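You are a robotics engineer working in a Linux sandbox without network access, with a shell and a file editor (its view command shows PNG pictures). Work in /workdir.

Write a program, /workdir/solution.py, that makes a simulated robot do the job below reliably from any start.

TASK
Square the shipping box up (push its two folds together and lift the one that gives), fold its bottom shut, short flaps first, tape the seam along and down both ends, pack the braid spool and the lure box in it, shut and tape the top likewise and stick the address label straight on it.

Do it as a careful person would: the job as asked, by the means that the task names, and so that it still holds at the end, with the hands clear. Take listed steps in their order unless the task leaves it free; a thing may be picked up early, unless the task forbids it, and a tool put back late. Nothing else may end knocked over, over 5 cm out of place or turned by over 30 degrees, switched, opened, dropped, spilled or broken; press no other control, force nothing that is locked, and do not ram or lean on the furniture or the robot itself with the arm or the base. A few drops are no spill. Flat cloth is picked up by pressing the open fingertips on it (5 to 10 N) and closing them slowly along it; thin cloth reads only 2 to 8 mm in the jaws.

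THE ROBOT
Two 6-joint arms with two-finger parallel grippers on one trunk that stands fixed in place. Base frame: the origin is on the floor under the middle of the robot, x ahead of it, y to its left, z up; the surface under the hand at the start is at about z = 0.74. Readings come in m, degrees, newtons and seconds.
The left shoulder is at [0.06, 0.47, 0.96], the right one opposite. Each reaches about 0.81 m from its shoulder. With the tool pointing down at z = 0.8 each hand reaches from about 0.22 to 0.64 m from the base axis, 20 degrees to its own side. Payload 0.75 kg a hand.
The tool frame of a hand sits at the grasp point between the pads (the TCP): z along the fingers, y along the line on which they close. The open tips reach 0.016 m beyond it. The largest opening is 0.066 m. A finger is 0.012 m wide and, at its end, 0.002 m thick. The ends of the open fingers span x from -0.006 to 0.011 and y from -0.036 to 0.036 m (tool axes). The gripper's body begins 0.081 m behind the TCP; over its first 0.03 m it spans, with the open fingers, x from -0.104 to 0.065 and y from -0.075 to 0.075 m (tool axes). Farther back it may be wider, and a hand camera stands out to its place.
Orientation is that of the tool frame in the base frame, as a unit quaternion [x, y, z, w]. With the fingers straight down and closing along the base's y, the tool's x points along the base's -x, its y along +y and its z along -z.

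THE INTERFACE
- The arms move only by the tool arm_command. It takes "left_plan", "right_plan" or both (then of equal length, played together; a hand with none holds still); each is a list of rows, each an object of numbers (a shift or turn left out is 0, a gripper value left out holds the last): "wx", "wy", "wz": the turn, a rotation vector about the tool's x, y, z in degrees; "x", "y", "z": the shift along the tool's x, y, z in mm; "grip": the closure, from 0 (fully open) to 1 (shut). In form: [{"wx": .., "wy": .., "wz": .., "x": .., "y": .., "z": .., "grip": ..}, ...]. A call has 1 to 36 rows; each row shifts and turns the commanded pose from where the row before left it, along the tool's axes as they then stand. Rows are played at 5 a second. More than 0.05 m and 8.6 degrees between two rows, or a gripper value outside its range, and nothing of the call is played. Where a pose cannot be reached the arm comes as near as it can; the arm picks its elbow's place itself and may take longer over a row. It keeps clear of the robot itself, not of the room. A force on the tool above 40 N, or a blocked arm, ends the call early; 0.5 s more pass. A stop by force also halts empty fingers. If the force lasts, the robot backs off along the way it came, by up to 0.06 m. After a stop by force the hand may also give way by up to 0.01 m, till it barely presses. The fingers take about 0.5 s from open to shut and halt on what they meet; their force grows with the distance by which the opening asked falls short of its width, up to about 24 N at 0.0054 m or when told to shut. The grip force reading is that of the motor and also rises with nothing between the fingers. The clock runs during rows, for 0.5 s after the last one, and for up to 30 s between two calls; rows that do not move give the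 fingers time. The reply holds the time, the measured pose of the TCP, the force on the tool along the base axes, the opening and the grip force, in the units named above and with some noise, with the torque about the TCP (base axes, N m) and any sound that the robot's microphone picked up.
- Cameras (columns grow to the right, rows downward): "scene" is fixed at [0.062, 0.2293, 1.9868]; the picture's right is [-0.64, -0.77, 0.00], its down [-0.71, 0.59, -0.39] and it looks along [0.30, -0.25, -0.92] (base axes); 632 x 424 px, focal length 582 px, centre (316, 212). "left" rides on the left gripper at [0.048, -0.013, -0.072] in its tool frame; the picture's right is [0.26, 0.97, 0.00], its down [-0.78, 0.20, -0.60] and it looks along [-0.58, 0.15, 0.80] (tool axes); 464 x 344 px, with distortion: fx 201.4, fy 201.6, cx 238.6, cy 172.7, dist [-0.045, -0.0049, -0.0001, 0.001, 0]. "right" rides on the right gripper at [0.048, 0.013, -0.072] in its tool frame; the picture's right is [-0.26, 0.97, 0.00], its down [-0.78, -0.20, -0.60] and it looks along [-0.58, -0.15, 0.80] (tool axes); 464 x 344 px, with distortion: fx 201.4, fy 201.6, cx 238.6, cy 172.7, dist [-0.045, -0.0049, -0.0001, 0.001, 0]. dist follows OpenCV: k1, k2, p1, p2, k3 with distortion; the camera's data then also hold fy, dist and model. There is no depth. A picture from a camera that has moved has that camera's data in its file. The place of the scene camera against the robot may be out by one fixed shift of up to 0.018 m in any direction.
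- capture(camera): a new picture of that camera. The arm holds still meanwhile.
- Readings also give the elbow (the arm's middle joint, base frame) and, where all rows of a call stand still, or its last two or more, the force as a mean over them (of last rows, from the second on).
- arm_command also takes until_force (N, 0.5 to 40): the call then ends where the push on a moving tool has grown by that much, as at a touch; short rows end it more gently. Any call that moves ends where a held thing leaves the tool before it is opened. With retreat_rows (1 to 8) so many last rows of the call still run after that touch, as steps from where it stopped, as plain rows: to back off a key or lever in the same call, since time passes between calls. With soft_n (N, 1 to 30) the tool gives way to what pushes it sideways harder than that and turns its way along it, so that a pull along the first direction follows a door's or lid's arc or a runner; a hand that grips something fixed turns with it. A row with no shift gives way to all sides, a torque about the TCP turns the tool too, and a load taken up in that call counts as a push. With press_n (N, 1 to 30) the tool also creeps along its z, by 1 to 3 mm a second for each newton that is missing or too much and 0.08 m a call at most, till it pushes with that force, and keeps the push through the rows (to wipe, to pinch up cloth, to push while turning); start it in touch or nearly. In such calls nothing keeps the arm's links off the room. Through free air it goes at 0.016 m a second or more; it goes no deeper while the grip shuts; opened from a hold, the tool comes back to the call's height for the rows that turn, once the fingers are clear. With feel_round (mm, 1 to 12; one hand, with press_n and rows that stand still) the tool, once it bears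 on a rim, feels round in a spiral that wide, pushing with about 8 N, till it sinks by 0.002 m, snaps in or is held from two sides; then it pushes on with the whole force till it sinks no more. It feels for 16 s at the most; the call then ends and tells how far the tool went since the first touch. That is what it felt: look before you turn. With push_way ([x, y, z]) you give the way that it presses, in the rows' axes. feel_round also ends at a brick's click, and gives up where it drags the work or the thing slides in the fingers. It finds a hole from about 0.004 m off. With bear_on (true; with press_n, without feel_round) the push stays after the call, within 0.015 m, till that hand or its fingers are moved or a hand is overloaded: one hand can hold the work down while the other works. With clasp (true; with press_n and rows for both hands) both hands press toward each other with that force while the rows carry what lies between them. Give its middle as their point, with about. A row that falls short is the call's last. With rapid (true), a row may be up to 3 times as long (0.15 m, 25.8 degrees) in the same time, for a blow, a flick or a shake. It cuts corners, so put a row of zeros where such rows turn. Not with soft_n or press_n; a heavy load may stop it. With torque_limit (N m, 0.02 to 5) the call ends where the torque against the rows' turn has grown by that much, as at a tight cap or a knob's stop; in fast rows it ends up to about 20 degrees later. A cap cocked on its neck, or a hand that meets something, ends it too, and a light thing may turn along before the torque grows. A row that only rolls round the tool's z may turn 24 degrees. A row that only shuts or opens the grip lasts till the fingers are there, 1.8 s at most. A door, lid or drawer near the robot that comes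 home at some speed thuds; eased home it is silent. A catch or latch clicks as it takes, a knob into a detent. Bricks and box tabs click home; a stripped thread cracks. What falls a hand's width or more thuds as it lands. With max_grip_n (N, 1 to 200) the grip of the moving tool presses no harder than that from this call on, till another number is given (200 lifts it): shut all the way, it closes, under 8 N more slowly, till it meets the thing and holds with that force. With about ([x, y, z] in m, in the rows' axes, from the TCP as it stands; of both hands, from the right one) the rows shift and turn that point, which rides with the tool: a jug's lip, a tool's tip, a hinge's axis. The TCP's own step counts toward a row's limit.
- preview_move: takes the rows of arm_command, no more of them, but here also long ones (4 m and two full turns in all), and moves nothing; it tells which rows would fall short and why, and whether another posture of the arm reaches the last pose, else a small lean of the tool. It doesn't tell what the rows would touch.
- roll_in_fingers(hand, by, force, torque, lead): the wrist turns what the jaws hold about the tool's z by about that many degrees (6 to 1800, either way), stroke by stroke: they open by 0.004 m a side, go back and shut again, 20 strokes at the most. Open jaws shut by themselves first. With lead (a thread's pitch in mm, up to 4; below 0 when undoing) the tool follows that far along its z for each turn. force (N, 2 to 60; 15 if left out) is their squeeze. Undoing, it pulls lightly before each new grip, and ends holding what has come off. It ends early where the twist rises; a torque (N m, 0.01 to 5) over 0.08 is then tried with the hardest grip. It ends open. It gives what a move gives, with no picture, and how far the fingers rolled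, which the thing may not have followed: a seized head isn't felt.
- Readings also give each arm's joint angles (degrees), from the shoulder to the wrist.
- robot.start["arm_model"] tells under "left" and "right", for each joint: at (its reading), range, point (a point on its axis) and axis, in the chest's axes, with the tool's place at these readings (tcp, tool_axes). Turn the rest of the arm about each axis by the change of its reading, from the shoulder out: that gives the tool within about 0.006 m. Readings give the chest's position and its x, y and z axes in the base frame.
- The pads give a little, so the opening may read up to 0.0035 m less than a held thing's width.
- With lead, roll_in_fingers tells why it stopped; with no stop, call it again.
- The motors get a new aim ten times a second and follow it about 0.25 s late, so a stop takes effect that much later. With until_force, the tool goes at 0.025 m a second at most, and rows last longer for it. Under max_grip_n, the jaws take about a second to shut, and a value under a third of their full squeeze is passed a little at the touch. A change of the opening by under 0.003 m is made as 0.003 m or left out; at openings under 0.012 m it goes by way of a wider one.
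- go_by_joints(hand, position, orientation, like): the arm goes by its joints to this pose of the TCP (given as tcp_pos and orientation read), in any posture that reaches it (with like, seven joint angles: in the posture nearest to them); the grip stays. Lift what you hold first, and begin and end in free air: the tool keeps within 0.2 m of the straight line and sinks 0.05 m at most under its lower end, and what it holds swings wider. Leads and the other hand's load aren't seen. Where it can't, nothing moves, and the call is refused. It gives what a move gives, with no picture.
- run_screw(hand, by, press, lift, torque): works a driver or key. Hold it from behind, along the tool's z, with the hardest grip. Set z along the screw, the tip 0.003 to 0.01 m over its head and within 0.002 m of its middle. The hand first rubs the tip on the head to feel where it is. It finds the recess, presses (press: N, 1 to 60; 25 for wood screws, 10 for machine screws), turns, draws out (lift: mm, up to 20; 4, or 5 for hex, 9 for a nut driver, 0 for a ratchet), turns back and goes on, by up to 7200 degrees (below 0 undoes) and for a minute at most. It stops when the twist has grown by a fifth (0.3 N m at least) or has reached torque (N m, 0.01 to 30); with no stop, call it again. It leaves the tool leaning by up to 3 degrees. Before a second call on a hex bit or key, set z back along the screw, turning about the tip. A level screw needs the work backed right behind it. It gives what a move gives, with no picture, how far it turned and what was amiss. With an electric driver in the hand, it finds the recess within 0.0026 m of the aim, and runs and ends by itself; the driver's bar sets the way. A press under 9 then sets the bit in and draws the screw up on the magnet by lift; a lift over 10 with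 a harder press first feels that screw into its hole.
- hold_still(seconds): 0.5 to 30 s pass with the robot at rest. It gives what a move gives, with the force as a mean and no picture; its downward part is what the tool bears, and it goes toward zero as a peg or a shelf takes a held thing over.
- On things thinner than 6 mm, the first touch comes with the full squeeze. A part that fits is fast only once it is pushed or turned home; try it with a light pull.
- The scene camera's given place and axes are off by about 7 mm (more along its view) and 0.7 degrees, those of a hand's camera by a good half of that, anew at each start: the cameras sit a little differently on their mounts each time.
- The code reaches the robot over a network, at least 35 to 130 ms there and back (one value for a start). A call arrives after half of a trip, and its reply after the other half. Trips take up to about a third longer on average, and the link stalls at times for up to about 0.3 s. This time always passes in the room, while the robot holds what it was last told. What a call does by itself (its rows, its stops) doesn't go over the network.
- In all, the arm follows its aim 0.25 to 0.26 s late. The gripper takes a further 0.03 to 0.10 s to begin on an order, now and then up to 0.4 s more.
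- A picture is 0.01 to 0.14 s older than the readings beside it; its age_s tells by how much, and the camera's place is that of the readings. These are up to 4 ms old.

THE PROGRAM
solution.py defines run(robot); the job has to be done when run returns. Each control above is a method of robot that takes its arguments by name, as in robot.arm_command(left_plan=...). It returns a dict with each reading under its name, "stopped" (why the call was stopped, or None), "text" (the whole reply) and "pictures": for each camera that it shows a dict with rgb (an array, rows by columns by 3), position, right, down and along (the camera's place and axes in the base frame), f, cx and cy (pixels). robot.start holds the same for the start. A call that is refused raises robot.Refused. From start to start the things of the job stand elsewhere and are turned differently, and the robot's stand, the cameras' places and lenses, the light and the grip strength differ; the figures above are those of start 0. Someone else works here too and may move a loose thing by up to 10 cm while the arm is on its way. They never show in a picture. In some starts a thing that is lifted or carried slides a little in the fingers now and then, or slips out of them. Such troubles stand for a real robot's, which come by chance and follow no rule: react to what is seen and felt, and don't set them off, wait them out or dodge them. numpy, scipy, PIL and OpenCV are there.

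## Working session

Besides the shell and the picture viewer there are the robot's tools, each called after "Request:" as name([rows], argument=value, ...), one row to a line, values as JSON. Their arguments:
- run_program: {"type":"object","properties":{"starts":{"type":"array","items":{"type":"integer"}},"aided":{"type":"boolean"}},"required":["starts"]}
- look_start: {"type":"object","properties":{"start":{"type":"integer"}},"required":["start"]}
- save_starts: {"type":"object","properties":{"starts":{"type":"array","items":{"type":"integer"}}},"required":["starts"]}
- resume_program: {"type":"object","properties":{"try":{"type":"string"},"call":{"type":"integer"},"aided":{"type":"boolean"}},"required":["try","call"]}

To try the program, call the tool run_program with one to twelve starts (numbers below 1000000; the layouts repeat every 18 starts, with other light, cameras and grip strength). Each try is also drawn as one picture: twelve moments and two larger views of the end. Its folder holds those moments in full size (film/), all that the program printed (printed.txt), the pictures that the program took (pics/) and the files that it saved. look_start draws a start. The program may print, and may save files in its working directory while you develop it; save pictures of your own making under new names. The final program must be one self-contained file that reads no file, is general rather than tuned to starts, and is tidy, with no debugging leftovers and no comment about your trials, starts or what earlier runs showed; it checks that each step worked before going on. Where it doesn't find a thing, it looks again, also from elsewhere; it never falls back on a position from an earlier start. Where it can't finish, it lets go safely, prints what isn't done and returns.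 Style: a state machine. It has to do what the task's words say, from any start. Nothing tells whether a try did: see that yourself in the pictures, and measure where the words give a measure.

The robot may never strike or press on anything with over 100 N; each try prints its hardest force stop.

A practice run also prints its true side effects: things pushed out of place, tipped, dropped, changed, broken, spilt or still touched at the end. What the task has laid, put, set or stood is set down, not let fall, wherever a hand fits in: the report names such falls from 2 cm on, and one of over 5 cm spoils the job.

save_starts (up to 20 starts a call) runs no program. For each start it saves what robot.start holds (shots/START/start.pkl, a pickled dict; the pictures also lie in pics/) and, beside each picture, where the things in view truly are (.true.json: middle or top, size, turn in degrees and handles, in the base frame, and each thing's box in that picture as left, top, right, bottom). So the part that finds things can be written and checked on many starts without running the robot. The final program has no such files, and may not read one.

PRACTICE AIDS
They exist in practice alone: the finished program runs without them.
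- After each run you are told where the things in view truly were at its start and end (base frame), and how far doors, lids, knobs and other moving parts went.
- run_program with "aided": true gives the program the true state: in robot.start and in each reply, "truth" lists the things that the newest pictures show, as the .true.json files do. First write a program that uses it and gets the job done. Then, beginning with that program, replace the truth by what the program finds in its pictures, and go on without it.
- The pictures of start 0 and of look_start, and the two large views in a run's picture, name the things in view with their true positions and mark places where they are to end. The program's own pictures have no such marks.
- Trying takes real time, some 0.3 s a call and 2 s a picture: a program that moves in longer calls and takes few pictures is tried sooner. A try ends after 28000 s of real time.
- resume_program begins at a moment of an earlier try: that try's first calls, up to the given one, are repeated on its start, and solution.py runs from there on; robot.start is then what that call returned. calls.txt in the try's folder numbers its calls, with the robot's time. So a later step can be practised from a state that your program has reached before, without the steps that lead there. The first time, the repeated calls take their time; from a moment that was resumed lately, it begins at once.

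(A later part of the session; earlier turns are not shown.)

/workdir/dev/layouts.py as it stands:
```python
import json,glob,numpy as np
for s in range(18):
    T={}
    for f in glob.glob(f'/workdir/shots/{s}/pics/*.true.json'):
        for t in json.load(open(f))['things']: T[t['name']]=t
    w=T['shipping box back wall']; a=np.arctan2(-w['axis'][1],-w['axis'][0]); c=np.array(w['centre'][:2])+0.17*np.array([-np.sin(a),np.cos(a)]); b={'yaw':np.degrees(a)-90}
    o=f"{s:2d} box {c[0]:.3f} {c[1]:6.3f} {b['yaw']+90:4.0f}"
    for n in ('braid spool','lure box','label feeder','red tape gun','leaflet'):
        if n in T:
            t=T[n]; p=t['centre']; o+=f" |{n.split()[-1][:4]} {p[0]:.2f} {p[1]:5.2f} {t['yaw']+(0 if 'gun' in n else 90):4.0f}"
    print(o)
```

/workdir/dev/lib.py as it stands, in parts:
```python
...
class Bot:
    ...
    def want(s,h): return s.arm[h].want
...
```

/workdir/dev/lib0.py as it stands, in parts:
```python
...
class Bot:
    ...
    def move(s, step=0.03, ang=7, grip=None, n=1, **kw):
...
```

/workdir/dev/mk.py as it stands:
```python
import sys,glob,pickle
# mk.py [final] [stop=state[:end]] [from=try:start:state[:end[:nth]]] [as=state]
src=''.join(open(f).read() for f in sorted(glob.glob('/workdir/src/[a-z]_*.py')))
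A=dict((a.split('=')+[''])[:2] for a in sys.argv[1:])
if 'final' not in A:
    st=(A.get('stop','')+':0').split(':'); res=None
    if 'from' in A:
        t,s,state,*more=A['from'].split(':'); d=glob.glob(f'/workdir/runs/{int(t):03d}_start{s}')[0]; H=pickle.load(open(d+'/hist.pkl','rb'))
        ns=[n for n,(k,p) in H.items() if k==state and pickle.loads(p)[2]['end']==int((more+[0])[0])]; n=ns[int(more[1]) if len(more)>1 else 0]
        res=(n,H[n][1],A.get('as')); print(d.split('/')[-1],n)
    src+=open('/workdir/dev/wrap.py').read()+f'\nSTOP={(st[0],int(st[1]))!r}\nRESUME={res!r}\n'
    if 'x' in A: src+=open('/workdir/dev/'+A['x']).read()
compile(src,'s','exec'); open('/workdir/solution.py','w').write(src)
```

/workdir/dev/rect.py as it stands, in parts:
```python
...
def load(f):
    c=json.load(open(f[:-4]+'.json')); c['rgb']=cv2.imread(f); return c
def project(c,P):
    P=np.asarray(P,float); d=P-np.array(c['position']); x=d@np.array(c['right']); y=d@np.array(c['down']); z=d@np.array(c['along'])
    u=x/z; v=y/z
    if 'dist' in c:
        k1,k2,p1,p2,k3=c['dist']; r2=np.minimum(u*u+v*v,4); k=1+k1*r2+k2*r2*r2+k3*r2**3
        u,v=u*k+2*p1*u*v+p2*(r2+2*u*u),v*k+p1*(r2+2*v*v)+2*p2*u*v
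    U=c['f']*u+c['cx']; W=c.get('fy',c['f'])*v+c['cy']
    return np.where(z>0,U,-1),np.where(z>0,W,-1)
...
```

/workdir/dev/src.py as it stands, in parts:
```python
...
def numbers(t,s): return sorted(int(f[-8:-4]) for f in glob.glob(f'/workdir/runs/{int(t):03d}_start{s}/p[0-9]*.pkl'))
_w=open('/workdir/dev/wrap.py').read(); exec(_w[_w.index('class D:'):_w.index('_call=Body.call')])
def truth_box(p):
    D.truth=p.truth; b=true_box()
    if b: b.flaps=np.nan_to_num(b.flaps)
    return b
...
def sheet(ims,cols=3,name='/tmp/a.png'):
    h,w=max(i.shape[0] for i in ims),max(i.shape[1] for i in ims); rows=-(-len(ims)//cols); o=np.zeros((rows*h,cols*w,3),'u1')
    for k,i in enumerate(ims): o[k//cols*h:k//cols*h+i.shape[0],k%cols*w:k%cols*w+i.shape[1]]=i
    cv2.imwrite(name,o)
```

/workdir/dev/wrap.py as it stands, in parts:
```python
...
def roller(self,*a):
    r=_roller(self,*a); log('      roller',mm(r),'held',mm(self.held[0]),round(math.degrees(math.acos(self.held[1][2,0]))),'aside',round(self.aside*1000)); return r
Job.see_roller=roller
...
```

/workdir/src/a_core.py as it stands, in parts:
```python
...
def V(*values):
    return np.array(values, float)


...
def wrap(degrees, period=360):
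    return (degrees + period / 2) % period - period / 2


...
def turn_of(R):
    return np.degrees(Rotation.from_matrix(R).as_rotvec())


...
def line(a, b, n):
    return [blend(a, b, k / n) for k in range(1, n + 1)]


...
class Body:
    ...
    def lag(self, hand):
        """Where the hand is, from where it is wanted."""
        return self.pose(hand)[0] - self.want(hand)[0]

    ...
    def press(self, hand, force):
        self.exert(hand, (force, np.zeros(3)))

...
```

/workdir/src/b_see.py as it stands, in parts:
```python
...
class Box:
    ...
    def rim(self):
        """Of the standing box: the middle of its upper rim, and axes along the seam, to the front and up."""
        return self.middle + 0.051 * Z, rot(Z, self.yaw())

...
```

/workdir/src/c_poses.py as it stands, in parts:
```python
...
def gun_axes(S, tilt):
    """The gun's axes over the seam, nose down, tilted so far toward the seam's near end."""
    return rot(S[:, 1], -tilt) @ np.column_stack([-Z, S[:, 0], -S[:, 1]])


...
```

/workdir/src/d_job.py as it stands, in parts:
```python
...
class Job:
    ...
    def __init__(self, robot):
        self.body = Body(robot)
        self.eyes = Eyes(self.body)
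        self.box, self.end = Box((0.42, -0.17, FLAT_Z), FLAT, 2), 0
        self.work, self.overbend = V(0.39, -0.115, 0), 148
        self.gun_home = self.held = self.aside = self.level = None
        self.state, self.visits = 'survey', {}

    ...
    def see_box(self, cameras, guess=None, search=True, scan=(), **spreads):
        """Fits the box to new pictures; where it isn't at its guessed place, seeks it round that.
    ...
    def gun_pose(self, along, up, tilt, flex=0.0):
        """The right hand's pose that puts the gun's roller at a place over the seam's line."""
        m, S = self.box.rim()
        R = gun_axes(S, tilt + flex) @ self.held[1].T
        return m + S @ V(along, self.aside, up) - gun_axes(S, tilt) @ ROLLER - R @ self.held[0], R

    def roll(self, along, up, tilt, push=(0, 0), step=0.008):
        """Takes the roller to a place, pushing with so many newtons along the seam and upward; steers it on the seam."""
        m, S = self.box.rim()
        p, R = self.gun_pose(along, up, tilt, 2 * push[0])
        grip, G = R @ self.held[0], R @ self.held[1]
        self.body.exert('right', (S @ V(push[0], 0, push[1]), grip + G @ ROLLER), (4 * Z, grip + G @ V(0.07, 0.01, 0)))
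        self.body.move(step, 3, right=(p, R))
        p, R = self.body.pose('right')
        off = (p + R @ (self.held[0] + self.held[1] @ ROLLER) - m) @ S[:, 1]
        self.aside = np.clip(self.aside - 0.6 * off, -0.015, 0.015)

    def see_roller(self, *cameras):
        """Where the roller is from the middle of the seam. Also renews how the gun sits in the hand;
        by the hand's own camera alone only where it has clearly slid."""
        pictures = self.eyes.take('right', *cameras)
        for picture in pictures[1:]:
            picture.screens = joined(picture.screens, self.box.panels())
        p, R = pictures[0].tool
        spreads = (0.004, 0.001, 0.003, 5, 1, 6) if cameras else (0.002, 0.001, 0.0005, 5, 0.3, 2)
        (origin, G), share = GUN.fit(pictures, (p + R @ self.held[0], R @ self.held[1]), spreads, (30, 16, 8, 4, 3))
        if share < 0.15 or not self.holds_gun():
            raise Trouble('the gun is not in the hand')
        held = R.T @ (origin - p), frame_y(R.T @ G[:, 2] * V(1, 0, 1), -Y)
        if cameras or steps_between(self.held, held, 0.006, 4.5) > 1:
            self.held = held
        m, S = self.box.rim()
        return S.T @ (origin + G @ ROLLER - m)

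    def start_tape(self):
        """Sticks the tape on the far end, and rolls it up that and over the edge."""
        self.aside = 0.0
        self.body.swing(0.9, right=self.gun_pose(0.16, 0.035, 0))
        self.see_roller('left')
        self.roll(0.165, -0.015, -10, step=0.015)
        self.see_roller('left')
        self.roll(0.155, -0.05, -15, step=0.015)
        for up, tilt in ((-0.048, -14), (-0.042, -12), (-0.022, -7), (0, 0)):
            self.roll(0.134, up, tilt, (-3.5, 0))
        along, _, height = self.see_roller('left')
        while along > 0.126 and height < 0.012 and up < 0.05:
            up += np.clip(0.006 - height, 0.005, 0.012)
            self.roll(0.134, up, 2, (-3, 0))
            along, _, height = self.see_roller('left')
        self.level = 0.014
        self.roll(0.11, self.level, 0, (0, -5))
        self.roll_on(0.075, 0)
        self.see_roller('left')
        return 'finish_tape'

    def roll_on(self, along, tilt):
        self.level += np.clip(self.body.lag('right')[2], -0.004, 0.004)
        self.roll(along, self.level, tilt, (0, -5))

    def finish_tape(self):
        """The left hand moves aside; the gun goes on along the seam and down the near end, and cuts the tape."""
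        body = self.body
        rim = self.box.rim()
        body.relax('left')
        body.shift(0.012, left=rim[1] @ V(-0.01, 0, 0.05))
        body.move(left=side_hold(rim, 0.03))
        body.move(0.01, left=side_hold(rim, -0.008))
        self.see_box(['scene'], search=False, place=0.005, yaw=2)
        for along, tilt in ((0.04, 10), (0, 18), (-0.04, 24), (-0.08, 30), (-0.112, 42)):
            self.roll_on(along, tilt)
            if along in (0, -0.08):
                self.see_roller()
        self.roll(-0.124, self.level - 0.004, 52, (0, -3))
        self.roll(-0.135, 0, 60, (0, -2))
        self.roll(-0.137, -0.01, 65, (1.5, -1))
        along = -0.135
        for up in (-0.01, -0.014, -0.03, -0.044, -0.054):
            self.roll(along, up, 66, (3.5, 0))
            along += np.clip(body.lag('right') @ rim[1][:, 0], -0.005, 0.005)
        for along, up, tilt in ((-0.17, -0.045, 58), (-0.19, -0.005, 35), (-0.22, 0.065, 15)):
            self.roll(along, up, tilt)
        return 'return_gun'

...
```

```bash
cd /workdir && for t in 065 066; do echo "#### $t"; sed -n '/^def exp/,$p' runs/${t}*/solution.py | cut -c1-260 | head -50; done; cat dev/label.py | cut -c1-220; python3 dev/layouts.py | head -30 | cut -c1-220
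```

```text
#### 065
def exp(b):
    b.sync('right',V(0.40,-0.48,1.05),DOWN); b.cap('scene'); m,S=stand_frame(b); b.mem.update(m=m,S=S)
    t=b.thing('address label'); d=rot(Z,t['yaw']+90)@X; e=V(*t['centre'])-d*0.057; b.mem.update(e=e,d=d)
    for s in (1,-1): log(s,ik('left',*label_pose(e,d,s=s)).round(),ik('left',*label_pose(m+S@V(-0.04,0.043,0),S[:,0],s=s)).round())
    s=1
    b.sync('left',*label_pose(e-d*0.06+Z*0.08,d,s=s)); b.move(left=label_pose(e-d*0.03+Z*0.012,d,s=s),grip={'left':0.4}); b.settle('left'); b.cap('left')
    b.move(left=label_pose(e+d*0.014-Z*0.003,d,s=s),step=0.008); b.cap('left'); lab(b)
    b.move(grip={'left':1},n=4); b.cap('left'); lab(b)
    b.rel(left=-d*0.02+Z*0.01,step=0.005); b.cap('left'); lab(b)
    b.rel(left=-d*0.04+Z*0.02,step=0.005); b.cap('left'); lab(b)
    b.rel(left=-d*0.05+Z*0.06,step=0.01); b.cap('left','scene'); lab(b)
#### 066
def exp(b):
    m,S=b.mem['m'],b.mem['S']; d=S[:,0]
    def lab(b):
        t=b.thing('address label'); log('    label',t and ((S.T@(V(*t['centre'])-m)*1000).round(),t['yaw'],t['tilt'],t['foot_top_z']))
    P=lambda a,z,p=20:label_pose(m+S@V(a,0.043,z),d,p)
    b.rel(left=(0,0,0.14)); b.move(left=P(-0.04,0.10)); b.settle('left'); b.cap('left','scene'); lab(b)
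    for a,z in ((-0.025,0.07),(-0.028,0.05),(-0.035,0.03),(-0.04,0.015),(-0.042,0.006)):
        b.move(left=P(a,z),step=0.006); b.cap('left'); lab(b)
    R=lambda a,z,l=0.043:at(m+S@V(a,l,z),lean(-S[:,1],15,frame_x(-Z,d)))
    b.jmove('right',*R(0.03,0.06),grip=1); b.move(right=R(0.03,-0.004),step=0.008); b.cap('right','scene'); lab(b)
    b.move(grip={'left':0.8},n=4); b.cap('left'); lab(b)
    b.move(left=P(-0.08,0.012),step=0.005); b.cap('left','scene'); lab(b)
    b.move(left=P(-0.16,0.06)); b.move(right=R(-0.045,-0.004),step=0.008); b.rel(right=(0,-0.05,0.08)); b.cap('right','scene'); lab(b); b.box()
def label_pose(tip,d,p=25,s=1):
    return at(tip,frame(d*cosd(p)-Z*sind(p),s*Z))
def lab(b):
    t=b.thing('address label'); log('    label',t and {k:v for k,v in t.items() if k not in('name','box')})
 0 box 0.400 -0.090    0 |spoo 0.36  0.07    3 |box 0.29  0.14    3 |feed 0.55  0.14    0 |gun 0.41 -0.49   10 |leaf 0.73 -0.17    0
 1 box 0.383 -0.011  -16 |spoo 0.44  0.18  -47 |box 0.34  0.33  202 |feed 0.57  0.23  -25 |gun 0.45 -0.40   24
 2 box 0.400 -0.090    0 |spoo 0.42  0.15   23 |box 0.25  0.20  184 |feed 0.55  0.14    0
 3 box 0.400 -0.140    0 |spoo 0.38  0.11   -5 |box 0.28  0.07  186 |feed 0.55  0.09    0 |leaf 0.73 -0.23    0
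 4 box 0.450 -0.090    0 |spoo 0.41  0.09  -83 |box 0.39  0.23   70 |feed 0.60  0.14    0
 5 box 0.385 -0.166   13 |spoo 0.40  0.04  183 |box 0.34  0.15   57 |feed 0.59  0.11   -2
 6 box 0.330 -0.102   15 |spoo 0.30  0.19  174 |box 0.41  0.12  -19 |feed 0.58  0.16   -3
 7 box 0.400 -0.090    0 |spoo 0.39  0.17   -9 |box 0.25  0.20  180 |feed 0.55  0.14    0
 8 box 0.450 -0.140    0 |spoo 0.46  0.04  190 |box 0.36  0.12   79 |feed 0.60  0.09    0
 9 box 0.341 -0.053   16 |spoo 0.40  0.21  124 |box 0.30  0.28  158 |feed 0.59  0.17   -2 |gun 0.42 -0.41    4
10 box 0.380 -0.121    9 |spoo 0.37  0.20  151 |box 0.35  0.11   86 |feed 0.54  0.15   17 |leaf 0.71 -0.17    1
11 box 0.450 -0.140    0 |spoo 0.49  0.15  179 |box 0.32  0.16   -1 |feed 0.60  0.09    0
12 box 0.401 -0.121   13 |spoo 0.39  0.06   85 |box 0.53  0.18   -7 |feed 0.68  0.15   18 |leaf 0.79 -0.16   -9
13 box 0.459 -0.132    6 |spoo 0.43  0.10  138 |box 0.32  0.14  165 |feed 0.58  0.08    3 |gun 0.44 -0.52   15 |leaf 0.75 -0.24   -9
14 box 0.379 -0.106    2 |spoo 0.46  0.14  -19 |box 0.36  0.12    3 |feed 0.64  0.13    6
15 box 0.433 -0.046   -9 |spoo 0.49  0.20  184 |box 0.34  0.19    0 |feed 0.67  0.17   -2 |gun 0.46 -0.42   -5 |leaf 0.76 -0.16    1
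16 box 0.464 -0.073   17 |spoo 0.44  0.17  217 |box 0.33  0.17  -20 |feed 0.58  0.15   -3 |gun 0.52 -0.42    3
17 box 0.447 -0.120    6 |spoo 0.43  0.09   71 |box 0.40  0.21  236 |feed 0.62  0.14    2 |gun 0.55 -0.49   20
```

View /workdir/start0/pics/000_scene.png

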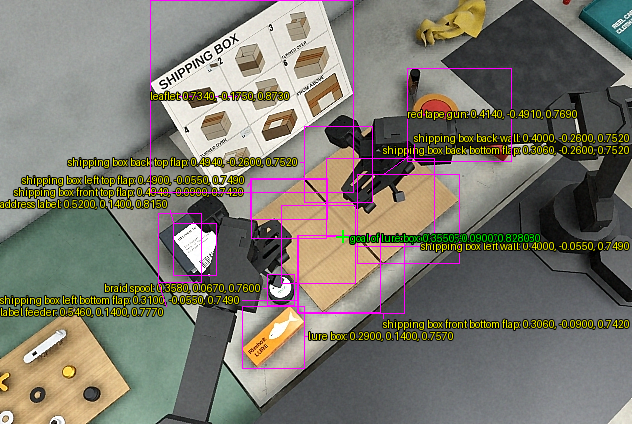

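```bash
cd /workdir && ls shots/0 shots/0/pics; ls runs/061* runs/064* runs/065* runs/066* | head -60; python3 - <<'E'
import json,glob
f=glob.glob('/workdir/shots/0/**/*scene*.true.json',recursive=True)[0]
for t in json.load(open(f)) if isinstance(json.load(open(f)),list) else json.load(open(f)).get('things',[]):
    if 'flap' in t['name'] or 'wall' in t['name']: continue
    print(str(t)[:330])
E
```

```text
shots/0:
pics
start.pkl

shots/0/pics:
000_left.json
000_left.png
000_left.true.json
000_right.json
000_right.png
000_right.true.json
000_scene.json
000_scene.png
000_scene.true.json
runs/061_start4:
calls.txt
film.png
hist.pkl
log.txt
printed.txt
solution.py

runs/064_start4:
calls.txt
film.png
hist.pkl
log.txt
printed.txt
solution.py

runs/065_start4:
calls.txt
film.png
hist.pkl
log.txt
printed.txt
solution.py

runs/066_start4:
calls.txt
film.png
hist.pkl
log.txt
printed.txt
solution.py
{'name': 'shipping box', 'centre': [0.4, -0.09, 0.742], 'size': [0.24, 0.101, 0.004], 'yaw': -90.0, 'tilt': 0, 'foot_top_z': [0.74, 0.743]}
{'name': 'braid spool', 'centre': [0.358, 0.067, 0.76], 'size': [0.056, 0.056, 0.04], 'yaw': -87.0, 'tilt': 0, 'foot_top_z': [0.74, 0.78], 'box': [267, 274, 294, 305]}
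{'name': 'shipping box inside', 'top': [0.355, -0.09, 0.828], 'size': [0.228, 0.158], 'yaw': -90.0}
{'name': 'lure box', 'centre': [0.29, 0.14, 0.757], 'size': [0.13, 0.045, 0.035], 'yaw': -87.0, 'tilt': 0, 'foot_top_z': [0.74, 0.775], 'box': [242, 306, 304, 368]}
{'name': 'address label', 'centre': [0.52, 0.14, 0.815], 'size': [0.076, 0.114, 0.0], 'yaw': -90.0, 'tilt': 0, 'foot_top_z': [0.814, 0.816], 'box': [173, 223, 216, 275]}
{'name': 'label feeder', 'centre': [0.546, 0.14, 0.777], 'size': [0.12, 0.118, 0.075], 'yaw': -90.0, 'tilt': 0, 'foot_top_z': [0.74, 0.815], 'box': [158, 213, 201, 282]}
{'name': 'red tape gun', 'centre': [0.414, -0.491, 0.769], 'size': [0.307, 0.125, 0.058], 'yaw': 10.0, 'tilt': 0, 'foot_top_z': [0.74, 0.798], 'handles': [[0.325, -0.524, 0.769]], 'box': [407, 68, 511, 161]}
{'name': 'leaflet', 'centre': [0.734, -0.175, 0.873], 'size': [0.42, 0.193, 0.265], 'yaw': -90.0, 'tilt': 0, 'foot_top_z': [0.74, 1.005], 'box': [150, 0, 353, 192]}
```

```bash
cd /workdir && python3 - <<'E'
s=open('src/d_job.py').read()
a=s.index("        self.roll(0.155, -0.05, -15, step=0.015)"); b=s.index("    def roll_on(")
s=s[:a]+'''        self.roll(0.155, -0.05, -15, step=0.015)
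        self.brace(3)
        for up, tilt in ((-0.048, -14), (-0.042, -12), (-0.022, -7), (0, 0)):
            self.roll(0.136, up, tilt, (-3.3, 0))
        height = self.see_roller('left')[2]
        while height < 0.008 and up < 0.05:
            up += np.clip(0.012 - height, 0.005, 0.015)
            self.roll(0.133, up, 2, (-1.5, 0))
            height = self.see_roller('left')[2]
        self.brace(0)
        self.roll(0.115, up + 0.003, 0)
        self.level = 0.014
        self.roll(0.11, self.level, 0, (0, -5))
        self.roll_on(0.075, 0)
        self.see_roller('left')
        return 'finish_tape'

    def brace(self, force):
        """The left hand pushes along the seam, against the gun."""
        self.body.press('left', force * (self.box.rim()[1][:, 0] - Z))
        self.body.move(rows=4, left=self.body.want('left'))

'''+s[b:]
s=s.replace("self.see_box(['scene'], search=False, place=0.005, yaw=2)","self.see_box(['scene'], place=0.008, yaw=3)")
open('src/d_job.py','w').write(s)
E
python3 dev/mk.py from=77:0:start_tape
```

```text
077_start0 157
```

Request:
resume_program(try="077_start0", call=157, aided=true)

```text
start 0: the program ran to its end; ended at 468 s after 63 calls; force stops 0; side effects: none; picture: runs/082_start0/film.png
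truly, at the start (base frame, m): shipping box middle [0.4, -0.09, 0.742], turned -90.0 degrees; braid spool middle [0.358, 0.067, 0.76], turned -87.0 degrees; shipping box inside top [0.355, -0.09, 0.828], turned -90.0 degrees; lure box middle [0.29, 0.14, 0.757], turned -87.0 degrees; address label middle [0.52, 0.14, 0.815], turned -90.0 degrees; shipping box front bottom flap middle [0.306, -0.09, 0.742], turned to 0.0 degrees (shut 90.0, open 0.0); shipping box left bottom flap middle [0.31, -0.055, 0.749], turned to 0.0 degrees (shut 90.0, open 0.0); shipping box back bottom flap middle [0.306, -0.26, 0.752], turned to 0.0 degrees (shut 90.0, open 0.0); shipping box left wall middle [0.4, -0.055, 0.749], turned to 2.0 degrees (shut 90.0, open 0.0); shipping box back wall middle [0.4, -0.26, 0.752], turned to 178.0 degrees (shut 90.0, open 0.0); shipping box front top flap middle [0.494, -0.09, 0.742], turned to 0.0 degrees (shut 90.0, open 0.0); shipping box left top flap middle [0.49, -0.055, 0.749], turned to 0.0 degrees (shut 90.0, open 0.0); shipping box back top flap middle [0.494, -0.26, 0.752], turned to 0.0 degrees (shut 90.0, open 0.0); label feeder middle [0.546, 0.14, 0.777], turned -90.0 degrees; red tape gun middle [0.414, -0.491, 0.769], turned 10.0 degrees; leaflet middle [0.734, -0.175, 0.873], turned -90.0 degrees
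truly, at the end (base frame, m): shipping box middle [0.448, -0.031, 0.876], turned 146.0 degrees; braid spool middle [0.358, 0.068, 0.76], turned -87.0 degrees; shipping box inside top [0.399, -0.103, 0.921], turned 146.0 degrees; lure box middle [0.29, 0.14, 0.757], turned -87.0 degrees; address label middle [0.52, 0.14, 0.815], turned -90.0 degrees; shipping box left bottom flap middle [0.463, -0.144, 0.923], turned to 90.0 degrees (shut 90.0, open 0.0); shipping box left wall middle [0.497, -0.17, 0.876], turned to 87.7 degrees (shut 90.0, open 0.0); shipping box back bottom flap middle [0.369, -0.135, 0.927], turned to 90.2 degrees (shut 90.0, open 0.0); shipping box front bottom flap middle [0.424, -0.067, 0.927], turned to 90.3 degrees (shut 90.0, open 0.0); shipping box back wall middle [0.345, -0.171, 0.876], turned to 92.3 degrees (shut 90.0, open 0.0); shipping box left top flap middle [0.497, -0.17, 0.787], turned to -0.1 degrees (shut 90.0, open 0.0); shipping box right bottom flap middle [0.331, -0.058, 0.923], turned to 90.0 degrees (shut 90.0, open 0.0); shipping box back top flap middle [0.346, -0.171, 0.783], turned to 0.8 degrees (shut 90.0, open 0.0); leaflet middle [0.734, -0.175, 0.873], turned -90.0 degrees; shipping box right wall middle [0.296, -0.033, 0.876], turned to 87.7 degrees (shut 90.0, open 0.0); black crank grip middle [0.43, 0.485, 0.766], turned -90.0 degrees
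truly, parts that move: shipping box front bottom flap turns from 90 (shut) to 0 (open) degrees: 0 at the start, -9.5 to 90.3 on the way, 90.3 at the end; shipping box left bottom flap turns from 90 (shut) to 0 (open) degrees: 0 at the start, 0 to 144.3 on the way, 90 at the end; shipping box back bottom flap turns from 90 (shut) to 0 (open) degrees: 0 at the start, -49 to 90.3 on the way, 90.2 at the end; shipping box left wall turns from 90 (shut) to 0 (open) degrees: 2 at the start, 2 to 135 on the way, 87.7 at the end; shipping box back wall turns from 90 (shut) to 0 (open) degrees: 178 at the start, 45 to 178 on the way, 92.3 at the end; shipping box front top flap turns from 90 (shut) to 0 (open) degrees: 0 at the start, -0.9 to 6.6 on the way, -0.9 at the end; shipping box left top flap turns from 90 (shut) to 0 (open) degrees: 0 at the start, -0.1 to 0 on the way, -0.1 at the end; shipping box back top flap turns from 90 (shut) to 0 (open) degrees: 0 at the start, -1.8 to 4.6 on the way, 0.8 at the end
```

```bash
cd /workdir && C=175 dev/G 82 0 start_tape 90 | grep -v '^#2[01][0-9].*XXX' | head -64
```

```text
== start_tape end 0 at call 157 cpu 1
#158 t364 |r 538 -269 1137 e -15 -65 -19 F -9 -2 -9 GUN 8 2 -3 psi 41 de 0 Q 104 -26 53 tilt -27 off 3 || 394 -101 876 yaw -35 c88 [90 90 90 ?]
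#159 t366 |r 551 -201 1160 e -1 2 4 F -10 -4 -8 GUN 7 1 -3 psi 41 de 0 Q 158 9 40 tilt -0 off 2
   roller 160 10 36 held 10 0 -1 40 aside 0 < 0.42>
#162 t368 |r 582 -226 1103 e -2 1 4 F -12 -2 -10 GUN 7 1 -3 psi 41 de 0 Q 166 -4 -8 tilt -10 off -1 || 394 -101 876 yaw -35 c88 [90 90 90 90]
   roller 167 -1 -13 held 11 0 0 40 aside 0 < 0.50>
#165 t370 |r 587 -229 1062 e -1 1 4 F 0 0 -0 GUN 7 0 -3 psi 42 de 0 Q 156 -3 -43 tilt -15 off -1
#166 t371 |l 399 -96 946 e 8 -1 17 F -3 5 13 w65.8 g0
#167 t372 |r 569 -218 1056 e -2 0 -5 F 18 1 -2 GUN 9 0 -2 psi 41 de 7 Q 136 -9 -51 tilt -14 off -2 || 393 -101 876 yaw -35 c88 [90 90 90 90]
    ['heard: rip']
#168 t374 |r 564 -211 1061 e -3 1 -9 F 11 -1 -5 GUN 9 -1 -2 psi 42 de 8 Q 138 -8 -50 tilt -11 off -3
#169 t375 |r 552 -198 1089 e -3 3 -7 F 11 -1 -4 GUN 8 0 -2 psi 42 de 9 Q 137 -4 -27 tilt -6 off -3
    ['heard: rip']
#170 t377 |r 533 -184 1119 e -3 3 -5 F 11 -1 -3 GUN 8 1 -3 psi 42 de 9 Q 137 -3 -2 tilt 1 off -2
    ['heard: rip']
   roller 144 -13 -7 held 15 -2 -3 43 aside 2 < 0.48>
#173 t378 |r 520 -165 1138 e -7 13 -4 F 11 5 1 GUN 10 1 -2 psi 42 de 1 Q 107 14 16 tilt -1 off 1 || 394 -101 876 yaw -35 c88 [90 90 90 90]
   roller 104 17 12 held 13 -1 2 42 aside -2 < 0.43>
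#176 t380 |l 393 -100 946 e 2 -4 17 F 1 -0 14 w65.8 g0
#177 t381 |r 514 -176 1143 e 0 3 -2 F 10 4 -1 GUN 10 1 -2 psi 42 de 1 Q 116 -2 19 tilt 1 off -0
#178 t382 |r 510 -176 1138 e 1 0 -3 F 8 3 2 GUN 10 1 -2 psi 42 de 1 Q 115 -6 15 tilt 1 off -1
    ['heard: rip']
#179 t384 |r 482 -155 1138 e -1 -1 0 F 7 4 4 GUN 10 1 -2 psi 42 de 0 Q 78 -3 15 tilt 1 off -0
    ['heard: rip']
   roller 75 -6 12 held 13 -1 1 43 aside 1 < 0.47>
== finish_tape end 0 at call 181 cpu 3
#182 t386 |l 384 -90 974 e 1 -1 -5 F 0 0 -5 w65.8 g0
#183 t388 |l 404 -24 970 e 4 1 1 F -8 7 -1 w65.8 g0
#184 t390 |l 403 -27 946 e 2 -1 15 F 0 1 13 w66.0 g0 || 392 -103 876 yaw -35 c88 [90 90 90 90]
   seen 386 -102 876 yaw -35 c89 [90 90 18 90] ERR -5 1 0 [0.  0.  0.1] c1 < 0.72>
#186 t392 |r 423 -113 1140 e -2 0 0 F 7 5 4 GUN 10 2 -2 psi 43 de 1 Q 37 1 15 tilt 10 off 0 || 392 -103 876 yaw -35 c88 [90 90 90 90]
    ['heard: rip']
#187 t394 |r 366 -74 1139 e -4 -1 1 F 2 2 2 GUN 10 3 -3 psi 42 de 0 Q -6 3 15 tilt 18 off 1
    ['heard: rip']
   roller -4 13 10 held 13 -1 1 43 aside 2 < 0.42>
#189 t397 |r 318 -39 1135 e -3 -1 1 F -0 -8 -4 GUN 10 4 -3 psi 43 de 1 Q -47 0 15 tilt 24 off 0
    ['heard: rip']
#190 t399 |r 269 -4 1129 e -3 -2 1 F 0 -8 -3 GUN 10 4 -4 psi 42 de 0 Q -90 2 14 tilt 29 off 1
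    ['heard: rip']
   roller -85 4 11 held 13 -1 1 43 aside 3 < 0.43>
#192 t402 |r 212 36 1112 e -3 -1 1 F 1 -8 -2 GUN 11 5 -4 psi 43 de 1 Q -120 1 14 tilt 42 off 1
    ['heard: rip']
#193 t404 |r 175 60 1081 e -7 -1 -4 F 2 -10 -7 GUN 11 5 -5 psi 43 de 1 Q -140 -4 1 tilt 51 off 0
#194 t405 |r 152 78 1052 e -6 -2 -3 F 3 -12 -6 GUN 10 5 -5 psi 43 de 1 Q -149 -2 -7 tilt 59 off 0
#195 t407 |r 151 84 1031 e 3 -4 0 F 3 -12 -5 GUN 10 5 -6 psi 43 de 0 Q -137 -2 -5 tilt 67 off -1 || 392 -104 876 yaw -35 c88 [90 90 90 90]
#196 t408 |r 159 81 1033 e 10 -7 6 F 2 -10 -2 GUN 9 5 -6 psi 45 de -1 Q -123 -7 14 tilt 73 off -4 || 395 -104 876 yaw -35 c88 [90 90 90 90]
    ['heard: rip']
#197 t409 |r 170 78 1025 e 17 -9 2 F -2 10 -2 GUN 9 5 -7 psi 45 de 1 Q -109 -7 16 tilt 76 off -5
#198 t410 |r 175 76 1016 e 17 -8 9 F -2 6 3 GUN 8 5 -6 psi 46 de 3 Q -101 -8 15 tilt 79 off -6
#199 t411 |r 178 72 1007 e 17 -7 14 F -2 3 3 GUN 8 6 -6 psi 46 de 6 Q -93 -8 15 tilt 82 off -5
    ['heard: rip']
#200 t413 |r 182 69 998 e 18 -7 15 F -1 6 3 GUN 8 5 -7 psi 46 de 8 Q -85 -11 15 tilt 84 off -6
#201 t415 |r 127 95 1015 e -5 -1 -1 F -1 -3 -7 GUN 12 6 -8 psi 56 de -7 Q -209 -45 -61 tilt 51 off -14 || 395 -105 876 yaw -34 c88 [90 90 90 90]
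    ['heard: snap']
#202 t418 |r 164 71 1097 e -5 0 -7 F -2 2 -7 GUN 13 6 -6 psi 55 de -6 Q -226 -41 -13 tilt 29 off -13
#203 t421 |r 197 53 1190 e -3 2 -3 F -1 2 -8 GUN 16 4 -3 psi 44 de -3 Q -244 1 61 tilt 11 off -1
== return_gun end 0 at call 203 cpu 4
#204 t423 |l 405 -22 975 e 5 3 -6 F 1 -0 -4 w65.8 g0 || 397 -101 876 yaw -34 c88 [90 90 90 90]
#205 t428 |l 302 421 1050 e 2 1 0 F 4 -1 2 w65.8 g0 || 397 -101 876 yaw -34 c88 [90 ? 90 90]
#206 t430 |r 223 -215 1191 e 0 2 5 F 1 4 0 GUN 15 1 -3 psi 44 de -3 Q -122 -203 69 tilt -4 off 0 || 396 -101 876 yaw -34 c88 [90 90 90 90]
#207 t432 |r 387 -332 1149 e 0 0 0 F -5 1 -8 GUN 14 0 -3 psi 44 de -4 Q 80 -211 28 tilt -4 off -1
#208 t440 |r 401 -466 1072 e 1 14 2 F -5 1 -6 GUN 18 -1 -4 psi 44 de -2 Q 320 -175 23 tilt 28 off 40 || 396 -101 876 yaw -34 c88 [90 90 90 ?]
#209 t441 |r 399 -479 1070 e -1 1 0 F -6 1 -9 GUN 18 -2 -4 psi 44 de -2 Q 352 -230 12 tilt 35 off 28
   roller 362 -220 14 held 13 -1 1 43 aside -200 < 0.56>
```

```bash
cd /workdir && for t in 79 80; do echo "## $t"; C=150 dev/G $t 0 finish_tape 60 | sed -n '/Q -1[01][0-9] /,/snap/p' | head -22; grep -A14 'self.roll_on(along, tilt)' runs/0${t}_start0/solution.py | tail -12| cut -c1-130; done
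```

```text
## 79
        self.roll(-0.124, self.level - 0.004, 52, (0, -3))
        self.roll(-0.134, 0, 58, (0, -2))
        self.steer()
        self.roll(-0.134, -0.012, 62, (1, -1))
        along = -0.13
        for up in (-0.015, -0.02, -0.03, -0.045, -0.06):
            self.steer()
            self.roll(along, up, 64, (3.5, -1))
            along += np.clip(body.lag('right') @ rim[1][:, 0], -0.006, 0.006)
        for along, up, tilt in ((-0.17, -0.055, 55), (-0.19, -0.005, 35), (-0.22, 0.065, 15)):
            self.roll(along, up, tilt)
        return 'return_gun'
## 80
        self.roll(-0.124, self.level - 0.004, 52, (0, -3))
        self.roll(-0.134, 0, 58, (0, -2))
        self.steer()
        self.roll(-0.134, -0.012, 62, (1, -1))
        along = -0.13
        for up in (-0.015, -0.02, -0.03, -0.045, -0.06):
            self.steer()
            self.roll(along, up, 64, (3.5, -1))
            along += np.clip(body.lag('right') @ rim[1][:, 0], -0.006, 0.006)
        for along, up, tilt in ((-0.17, -0.055, 55), (-0.19, -0.005, 35), (-0.22, 0.065, 15)):
            self.roll(along, up, tilt)
        return 'return_gun'
```

```bash
cd /workdir && for t in 80; do echo "## $t"; C=150 dev/G $t 0 finish_tape 60 | grep -A1 'Q -1[2-9]\|Q -2' | grep -v '^--' | head -24; done
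```

```text
## 80
```

```bash
cd /workdir && ls runs/080_start0 runs/079_start0 | head -30; grep -v ' cap ' runs/080_start0/log.txt | cut -c1-150 | head -50
```

```text
runs/079_start0:
calls.txt
film.png
hist.pkl
log.txt
p0183.pkl
p0185.pkl
p0187.pkl
p0189.pkl
p0191.pkl
p0193.pkl
p0196.pkl
p0198.pkl
p0200.pkl
p0202.pkl
p0204.pkl
p0206.pkl
printed.txt
solution.py

runs/080_start0:
calls.txt
film.png
hist.pkl
log.txt
p0212.pkl
printed.txt
solution.py
== exp end 0 at call 210 cpu 0
#211 t420 |r 219 -216 1191 e -1 1 3 F 1 5 -0 w21.9 g24 GUN 12 2 -1 psi 42 de -1 Q -115 -196 67 tilt -2 off 2 || 392 -101 876 yaw -34 up -1.00 c88 [90 
```

```bash
cd /workdir && cat runs/079_start0/log.txt | head -5 | cut -c1-200; for t in 78 79; do echo "## $t"; grep -v ' cap ' runs/0${t}_start0/log.txt | grep -A1 'Q -1[2-9]\|Q -2[0-9][0-9]' | grep -v '^--\|fit' | sed 's/ w[0-9.]* g[0-9]* GUN/ GUN/' | cut -c1-135 | head -20; done
```

```text
== finish_tape end 0 at call 179 cpu 0
#180 t382 |l 384 -90 972 e 2 0 -6 F 0 -0 -4 w65.8 g0 || 389 -98 876 yaw -35 up -1.00 c88 [90 90 90 90 ? ? ? 0]
#181 t384 |l 404 -25 969 e 3 1 0 F -8 7 -1 w65.8 g0
#182 t385 |l 403 -26 946 e 3 -1 15 F 1 0 14 w66.0 g1 || 388 -100 876 yaw -35 up -1.00 c88 [90 90 90 90 ? ? ? 0]
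#183 cap scene
## 78
#192 t398 |r 206 36 1112 e -3 -2 2 F 1 -9 -3 GUN 9 5 -4 psi 42 de 1 Q -120 -5 15 tilt 42 off -1
#193 t399 |r 170 58 1081 e -6 -2 -4 F 2 -11 -6 GUN 10 5 -4 psi 42 de 1 Q -138 -11 2 tilt 51 off -2
#194 t401 |r 150 73 1059 e -6 -2 -2 F 2 -11 -5 GUN 9 5 -5 psi 42 de 0 Q -149 -9 -6 tilt 56 off -1
#195 t402 |r 151 76 1039 e 2 -4 1 F 1 -7 -4 GUN 9 5 -5 psi 42 de 0 Q -139 -8 -12 tilt 62 off -2
#196 t404 |r 153 74 1030 e 4 -6 0 F -3 3 -1 GUN 9 5 -5 psi 42 de -2 Q -138 -13 -21 tilt 62 off -3 || 390 -100 876 yaw -35 up -1.00 c88 
#197 t405 |r 153 74 1014 e 4 -5 -1 F -2 1 -1 GUN 9 5 -4 psi 42 de -3 Q -138 -9 -37 tilt 62 off -2
#198 t406 |r 153 74 999 e 4 -5 -1 F -2 2 -2 GUN 9 5 -5 psi 42 de -3 Q -138 -9 -52 tilt 62 off -2
#199 t407 |r 153 74 986 e 4 -6 1 F -2 3 -1 GUN 10 4 -5 psi 42 de -2 Q -137 -11 -65 tilt 62 off -3
#201 t409 |r 128 89 1009 e -4 -2 -6 F 1 -0 -8 GUN 10 5 -4 psi 42 de -3 Q -187 -10 -66 tilt 53 off -2 || 390 -100 876 yaw -35 up -1.00 c
#202 t412 |r 158 70 1100 e -5 1 -5 F -0 1 -7 GUN 11 4 -2 psi 41 de -3 Q -209 -4 -12 tilt 32 off -0
#203 t415 |r 189 49 1190 e -5 1 -4 F -1 2 -8 GUN 14 5 2 psi 41 de 0 Q -229 -1 59 tilt 15 off 0
    !! None ['heard: snap']
## 79
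#192 t398 |r 205 35 1112 e -3 -2 2 F 1 -9 -4 GUN 9 5 -3 psi 42 de 0 Q -123 -9 15 tilt 41 off -2
    !! None ['heard: rip']
#194 t399 |r 170 56 1083 e -6 -2 -3 F 2 -11 -7 GUN 10 5 -4 psi 42 de 0 Q -140 -18 3 tilt 50 off -3 || 388 -100 876 yaw -35 up -1.00 c88
#195 t401 |r 150 70 1061 e -5 -2 -1 F 3 -12 -7 GUN 10 5 -4 psi 42 de 1 Q -147 -17 -2 tilt 57 off -3
#197 t403 |r 153 80 1038 e 3 -4 -1 F 0 -0 -3 GUN 9 5 -5 psi 42 de -0 Q -140 -3 -15 tilt 61 off -2
#199 t404 |r 155 80 1030 e 4 -6 0 F -3 4 -2 GUN 8 5 -4 psi 43 de -1 Q -136 -1 -18 tilt 63 off -2 || 389 -100 876 yaw -35 up -1.00 c88 [
#201 t405 |r 160 79 1019 e 4 -5 -7 F -6 16 -5 GUN 8 5 -4 psi 44 de -4 Q -136 0 -35 tilt 61 off -2 || 389 -101 876 yaw -35 up -1.00 c88 
    !! None ['heard: rip']
#203 t407 |r 165 76 1010 e 3 -4 -6 F -6 13 -5 GUN 9 4 -4 psi 45 de -7 Q -137 0 -52 tilt 57 off -2 || 390 -101 876 yaw -35 up -1.00 c88 
#205 t408 |r 166 69 1004 e 2 -4 2 F -4 4 -1 GUN 9 5 -5 psi 45 de -7 Q -138 -10 -61 tilt 57 off -5 || 392 -101 876 yaw -34 up -1.00 c88 
#207 t409 |r 166 66 988 e 0 -6 1 F -5 3 -1 GUN 9 5 -5 psi 47 de -9 Q -139 -21 -80 tilt 55 off -7 || 392 -101 876 yaw -34 up -1.00 c88 [
#208 t411 |r 128 91 1019 e -5 -3 2 F 3 -8 -4 GUN 11 6 -4 psi 47 de -8 Q -205 -18 -69 tilt 47 off -6 || 392 -101 876 yaw -34 up -1.00 c8
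#209 t414 |r 161 73 1102 e -4 0 -5 F -1 2 -8 GUN 13 5 -2 psi 42 de -6 Q -222 3 -16 tilt 28 off -1
    !! None ['heard: snap']
#210 t418 |r 191 53 1193 e -5 2 -3 F 1 2 -8 GUN 14 4 0 psi 42 de -1 Q -237 4 63 tilt 13 off -0
== return_gun end 0 at call 210 cpu 2
```

```bash
cd /workdir/dev && ls ../runs/082_start0/*.pkl ../runs/080_start0/*.pkl ../runs/078_start0/*.pkl | xargs -n1 basename | tr '\n' ' '; python3 - <<'E'
from src import *
ims=[]
for t in (78,80,82):
    for n in numbers(t,0)[-2:]:
        p=load(t,0,n)
        if p.camera=='scene':
            u,v=p.project(V(0.385,-0.10,0.92)).astype(int); ims.append(cv2.resize(np.clip(p.rgb[v-90:v+90,u-90:u+90,::-1],0,255).astype('u1'),None,fx=2.5,fy=2.5))
        print(t,n,p.camera)
sheet(ims,3)
E
```

```text
hist.pkl p0183.pkl p0185.pkl p0187.pkl p0189.pkl p0191.pkl p0200.pkl p0210.pkl p0219.pkl p0220.pkl hist.pkl p0212.pkl hist.pkl p0160.pkl p0161.pkl p0163.pkl p0164.pkl p0171.pkl p0172.pkl p0174.pkl p0175.pkl p0180.pkl p0181.pkl p0185.pkl p0188.pkl p0191.pkl p0210.pkl p0219.pkl p0220.pkl 78 219 right
78 220 scene
80 212 scene
82 219 right
82 220 scene
```

View /tmp/a.png

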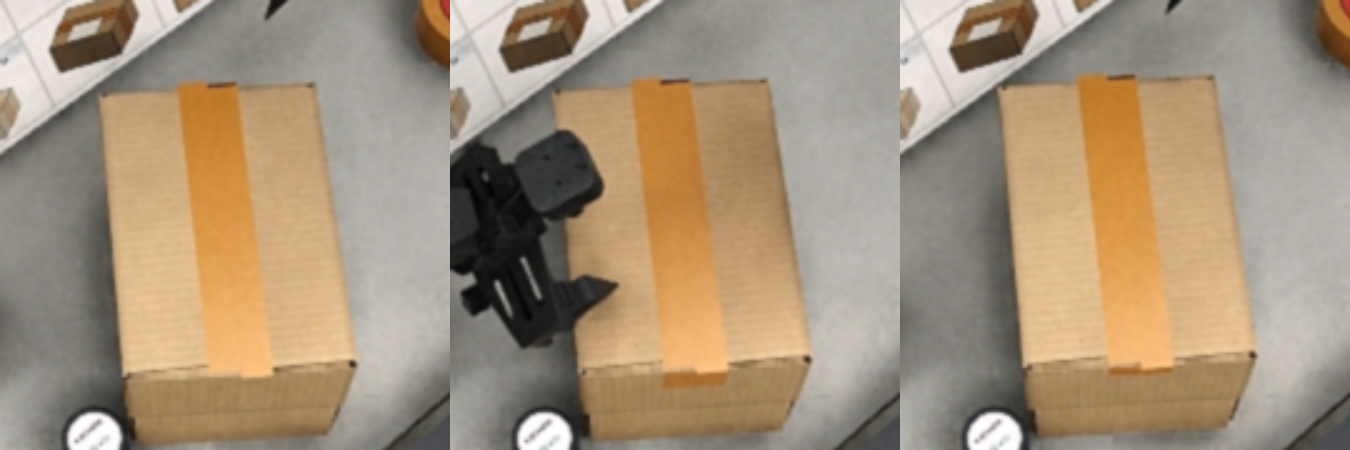

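```bash
cd /workdir && python3 - <<'E'
s=open('src/d_job.py').read()
s=s.replace('''    def roll(self, along, up, tilt, push=(0, 0), step=0.008):
        """Takes the roller to a place, pushing with so many newtons along the seam and upward; steers it on the seam."""
        m, S = self.box.rim()
        p, R = self.gun_pose(along, up, tilt, 2 * push[0])''','''    def roll(self, along, up, tilt, push=(0, 0), flex=0.0, step=0.008):
        """Takes the roller to a place, pushing with so many newtons along the seam and upward; steers it on the seam."""
        m, S = self.box.rim()
        p, R = self.gun_pose(along, up, tilt, flex)''')
s=s.replace('''        """The right hand's pose that puts the gun's roller at a place over the seam's line."""
        m, S = self.box.rim()
        R = gun_axes(S, tilt + flex) @ self.held[1].T''','''        """The right hand's pose that puts the roller at a place over the seam's line, if the gun gives by `flex` degrees."""
        m, S = self.box.rim()
        R = gun_axes(S, tilt - flex) @ self.held[1].T''')
s=s.replace("self.roll(0.136, up, tilt, (-3.3, 0))","self.roll(0.136, up, tilt, (-3.3, 0), 6.5)")
s=s.replace("self.roll(0.133, up, 2, (-1.5, 0))","self.roll(0.133, up, 2, (-1.5, 0), 3)")
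s=s.replace('''            self.held = held
        m, S''','''            self.held = held
        self.flex = turn_of((R @ held[1]).T @ G)[2]
        m, S''')
s=s.replace("self.gun_home = self.held = self.aside = self.level = None","self.gun_home = self.held = self.flex = self.aside = self.level = None")
a=s.index("        self.roll(-0.135, 0, 60, (0, -2))"); b=s.index("        for along, up, tilt in ((-0.17, -0.045, 58)")
s=s[:a]+'''        self.roll(-0.135, -0.002, 60, (0, -2))
        self.roll(-0.136, -0.016, 64, (1.5, -1))
        along, flex = -0.133, 0.0
        for up in (-0.014, -0.016, -0.03, -0.044, -0.056):
            self.roll(along, up, 66, (3.5, 0), flex)
            along += np.clip(body.lag('right') @ rim[1][:, 0], -0.004, 0.004)
            self.see_roller()
            flex = np.clip(self.flex, -8, 0)
'''+s[b:]
open('src/d_job.py','w').write(s)
w=open('dev/wrap.py').read()
w=w.replace("'aside',round(self.aside*1000))","'aside',round(self.aside*1000),'flex',round(self.flex))")
open('dev/wrap.py','w').write(w)
E
python3 dev/mk.py from=82:0:finish_tape
cat > dev/crop.py <<'E'
from src import *
# crop.py try:start:n[:x,y,z] ... crops round the box (n<0: nth last scene picture)
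ims=[]
for a in sys.argv[1:]:
    t,s,n,*c=a.split(':'); n=int(n)
    if n<0: n=[k for k in numbers(t,s) if load(t,s,k).camera=='scene'][n]
    p=load(t,s,n); b=truth_box(p); P=V(*map(float,c[0].split(','))) if c else b.middle if b else V(.39,-.1,.87)
    u,v=np.clip(p.project(P).astype(int),90,p.size.astype(int)-90); ims.append(cv2.resize(np.clip(p.rgb[v-90:v+90,u-90:u+90,::-1],0,255).astype('u1'),None,fx=2,fy=2))
sheet(ims,min(4,len(ims)))
E
```

```text
082_start0 181
```

Request:
resume_program(try="082_start0", call=181, aided=true)

```text
start 0: the program ran to its end; ended at 469 s after 44 calls; force stops 0; side effects: none; picture: runs/083_start0/film.png
truly, at the start (base frame, m): shipping box middle [0.4, -0.09, 0.742], turned -90.0 degrees; braid spool middle [0.358, 0.067, 0.76], turned -87.0 degrees; shipping box inside top [0.355, -0.09, 0.828], turned -90.0 degrees; lure box middle [0.29, 0.14, 0.757], turned -87.0 degrees; address label middle [0.52, 0.14, 0.815], turned -90.0 degrees; shipping box front bottom flap middle [0.306, -0.09, 0.742], turned to 0.0 degrees (shut 90.0, open 0.0); shipping box left bottom flap middle [0.31, -0.055, 0.749], turned to 0.0 degrees (shut 90.0, open 0.0); shipping box back bottom flap middle [0.306, -0.26, 0.752], turned to 0.0 degrees (shut 90.0, open 0.0); shipping box left wall middle [0.4, -0.055, 0.749], turned to 2.0 degrees (shut 90.0, open 0.0); shipping box back wall middle [0.4, -0.26, 0.752], turned to 178.0 degrees (shut 90.0, open 0.0); shipping box front top flap middle [0.494, -0.09, 0.742], turned to 0.0 degrees (shut 90.0, open 0.0); shipping box left top flap middle [0.49, -0.055, 0.749], turned to 0.0 degrees (shut 90.0, open 0.0); shipping box back top flap middle [0.494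, -0.26, 0.752], turned to 0.0 degrees (shut 90.0, open 0.0); label feeder middle [0.546, 0.14, 0.777], turned -90.0 degrees; red tape gun middle [0.414, -0.491, 0.769], turned 10.0 degrees; leaflet middle [0.734, -0.175, 0.873], turned -90.0 degrees
truly, at the end (base frame, m): shipping box middle [0.447, -0.027, 0.876], turned 147.0 degrees; braid spool middle [0.358, 0.068, 0.76], turned -87.0 degrees; shipping box inside top [0.399, -0.099, 0.921], turned 147.0 degrees; lure box middle [0.29, 0.14, 0.757], turned -87.0 degrees; address label middle [0.52, 0.14, 0.815], turned -90.0 degrees; shipping box left bottom flap middle [0.463, -0.139, 0.923], turned to 90.0 degrees (shut 90.0, open 0.0); shipping box left wall middle [0.498, -0.164, 0.876], turned to 87.7 degrees (shut 90.0, open 0.0); shipping box back bottom flap middle [0.37, -0.132, 0.927], turned to 90.2 degrees (shut 90.0, open 0.0); shipping box front bottom flap middle [0.423, -0.063, 0.927], turned to 90.3 degrees (shut 90.0, open 0.0); shipping box back wall middle [0.346, -0.168, 0.876], turned to 92.3 degrees (shut 90.0, open 0.0); shipping box left top flap middle [0.498, -0.165, 0.787], turned to -0.1 degrees (shut 90.0, open 0.0); shipping box right bottom flap middle [0.33, -0.056, 0.923], turned to 90.0 degrees (shut 90.0, open 0.0); shipping box back top flap middle [0.346, -0.168, 0.783], turned to 0.8 degrees (shut 90.0, open 0.0); leaflet middle [0.734, -0.175, 0.873], turned -90.0 degrees; shipping box right wall middle [0.294, -0.031, 0.876], turned to 87.7 degrees (shut 90.0, open 0.0); black crank grip middle [0.43, 0.485, 0.766], turned -90.0 degrees
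truly, parts that move: shipping box front bottom flap turns from 90 (shut) to 0 (open) degrees: 0 at the start, 0 to 90.3 on the way, 90.3 at the end; shipping box left bottom flap turns from 90 (shut) to 0 (open) degrees: 0 at the start, 0 to 90 on the way, 90 at the end; shipping box back bottom flap turns from 90 (shut) to 0 (open) degrees: 0 at the start, 0 to 90.3 on the way, 90.2 at the end; shipping box left wall turns from 90 (shut) to 0 (open) degrees: 2 at the start, 2 to 87.8 on the way, 87.7 at the end; shipping box back wall turns from 90 (shut) to 0 (open) degrees: 178 at the start, 92.2 to 178 on the way, 92.3 at the end; shipping box front top flap turns from 90 (shut) to 0 (open) degrees: 0 at the start, 0 to 0 on the way, 0 at the end; shipping box left top flap turns from 90 (shut) to 0 (open) degrees: 0 at the start, -0.1 to 0 on the way, -0.1 at the end; shipping box back top flap turns from 90 (shut) to 0 (open) degrees: 0 at the start, 0 to 3.9 on the way, 0.8 at the end
```

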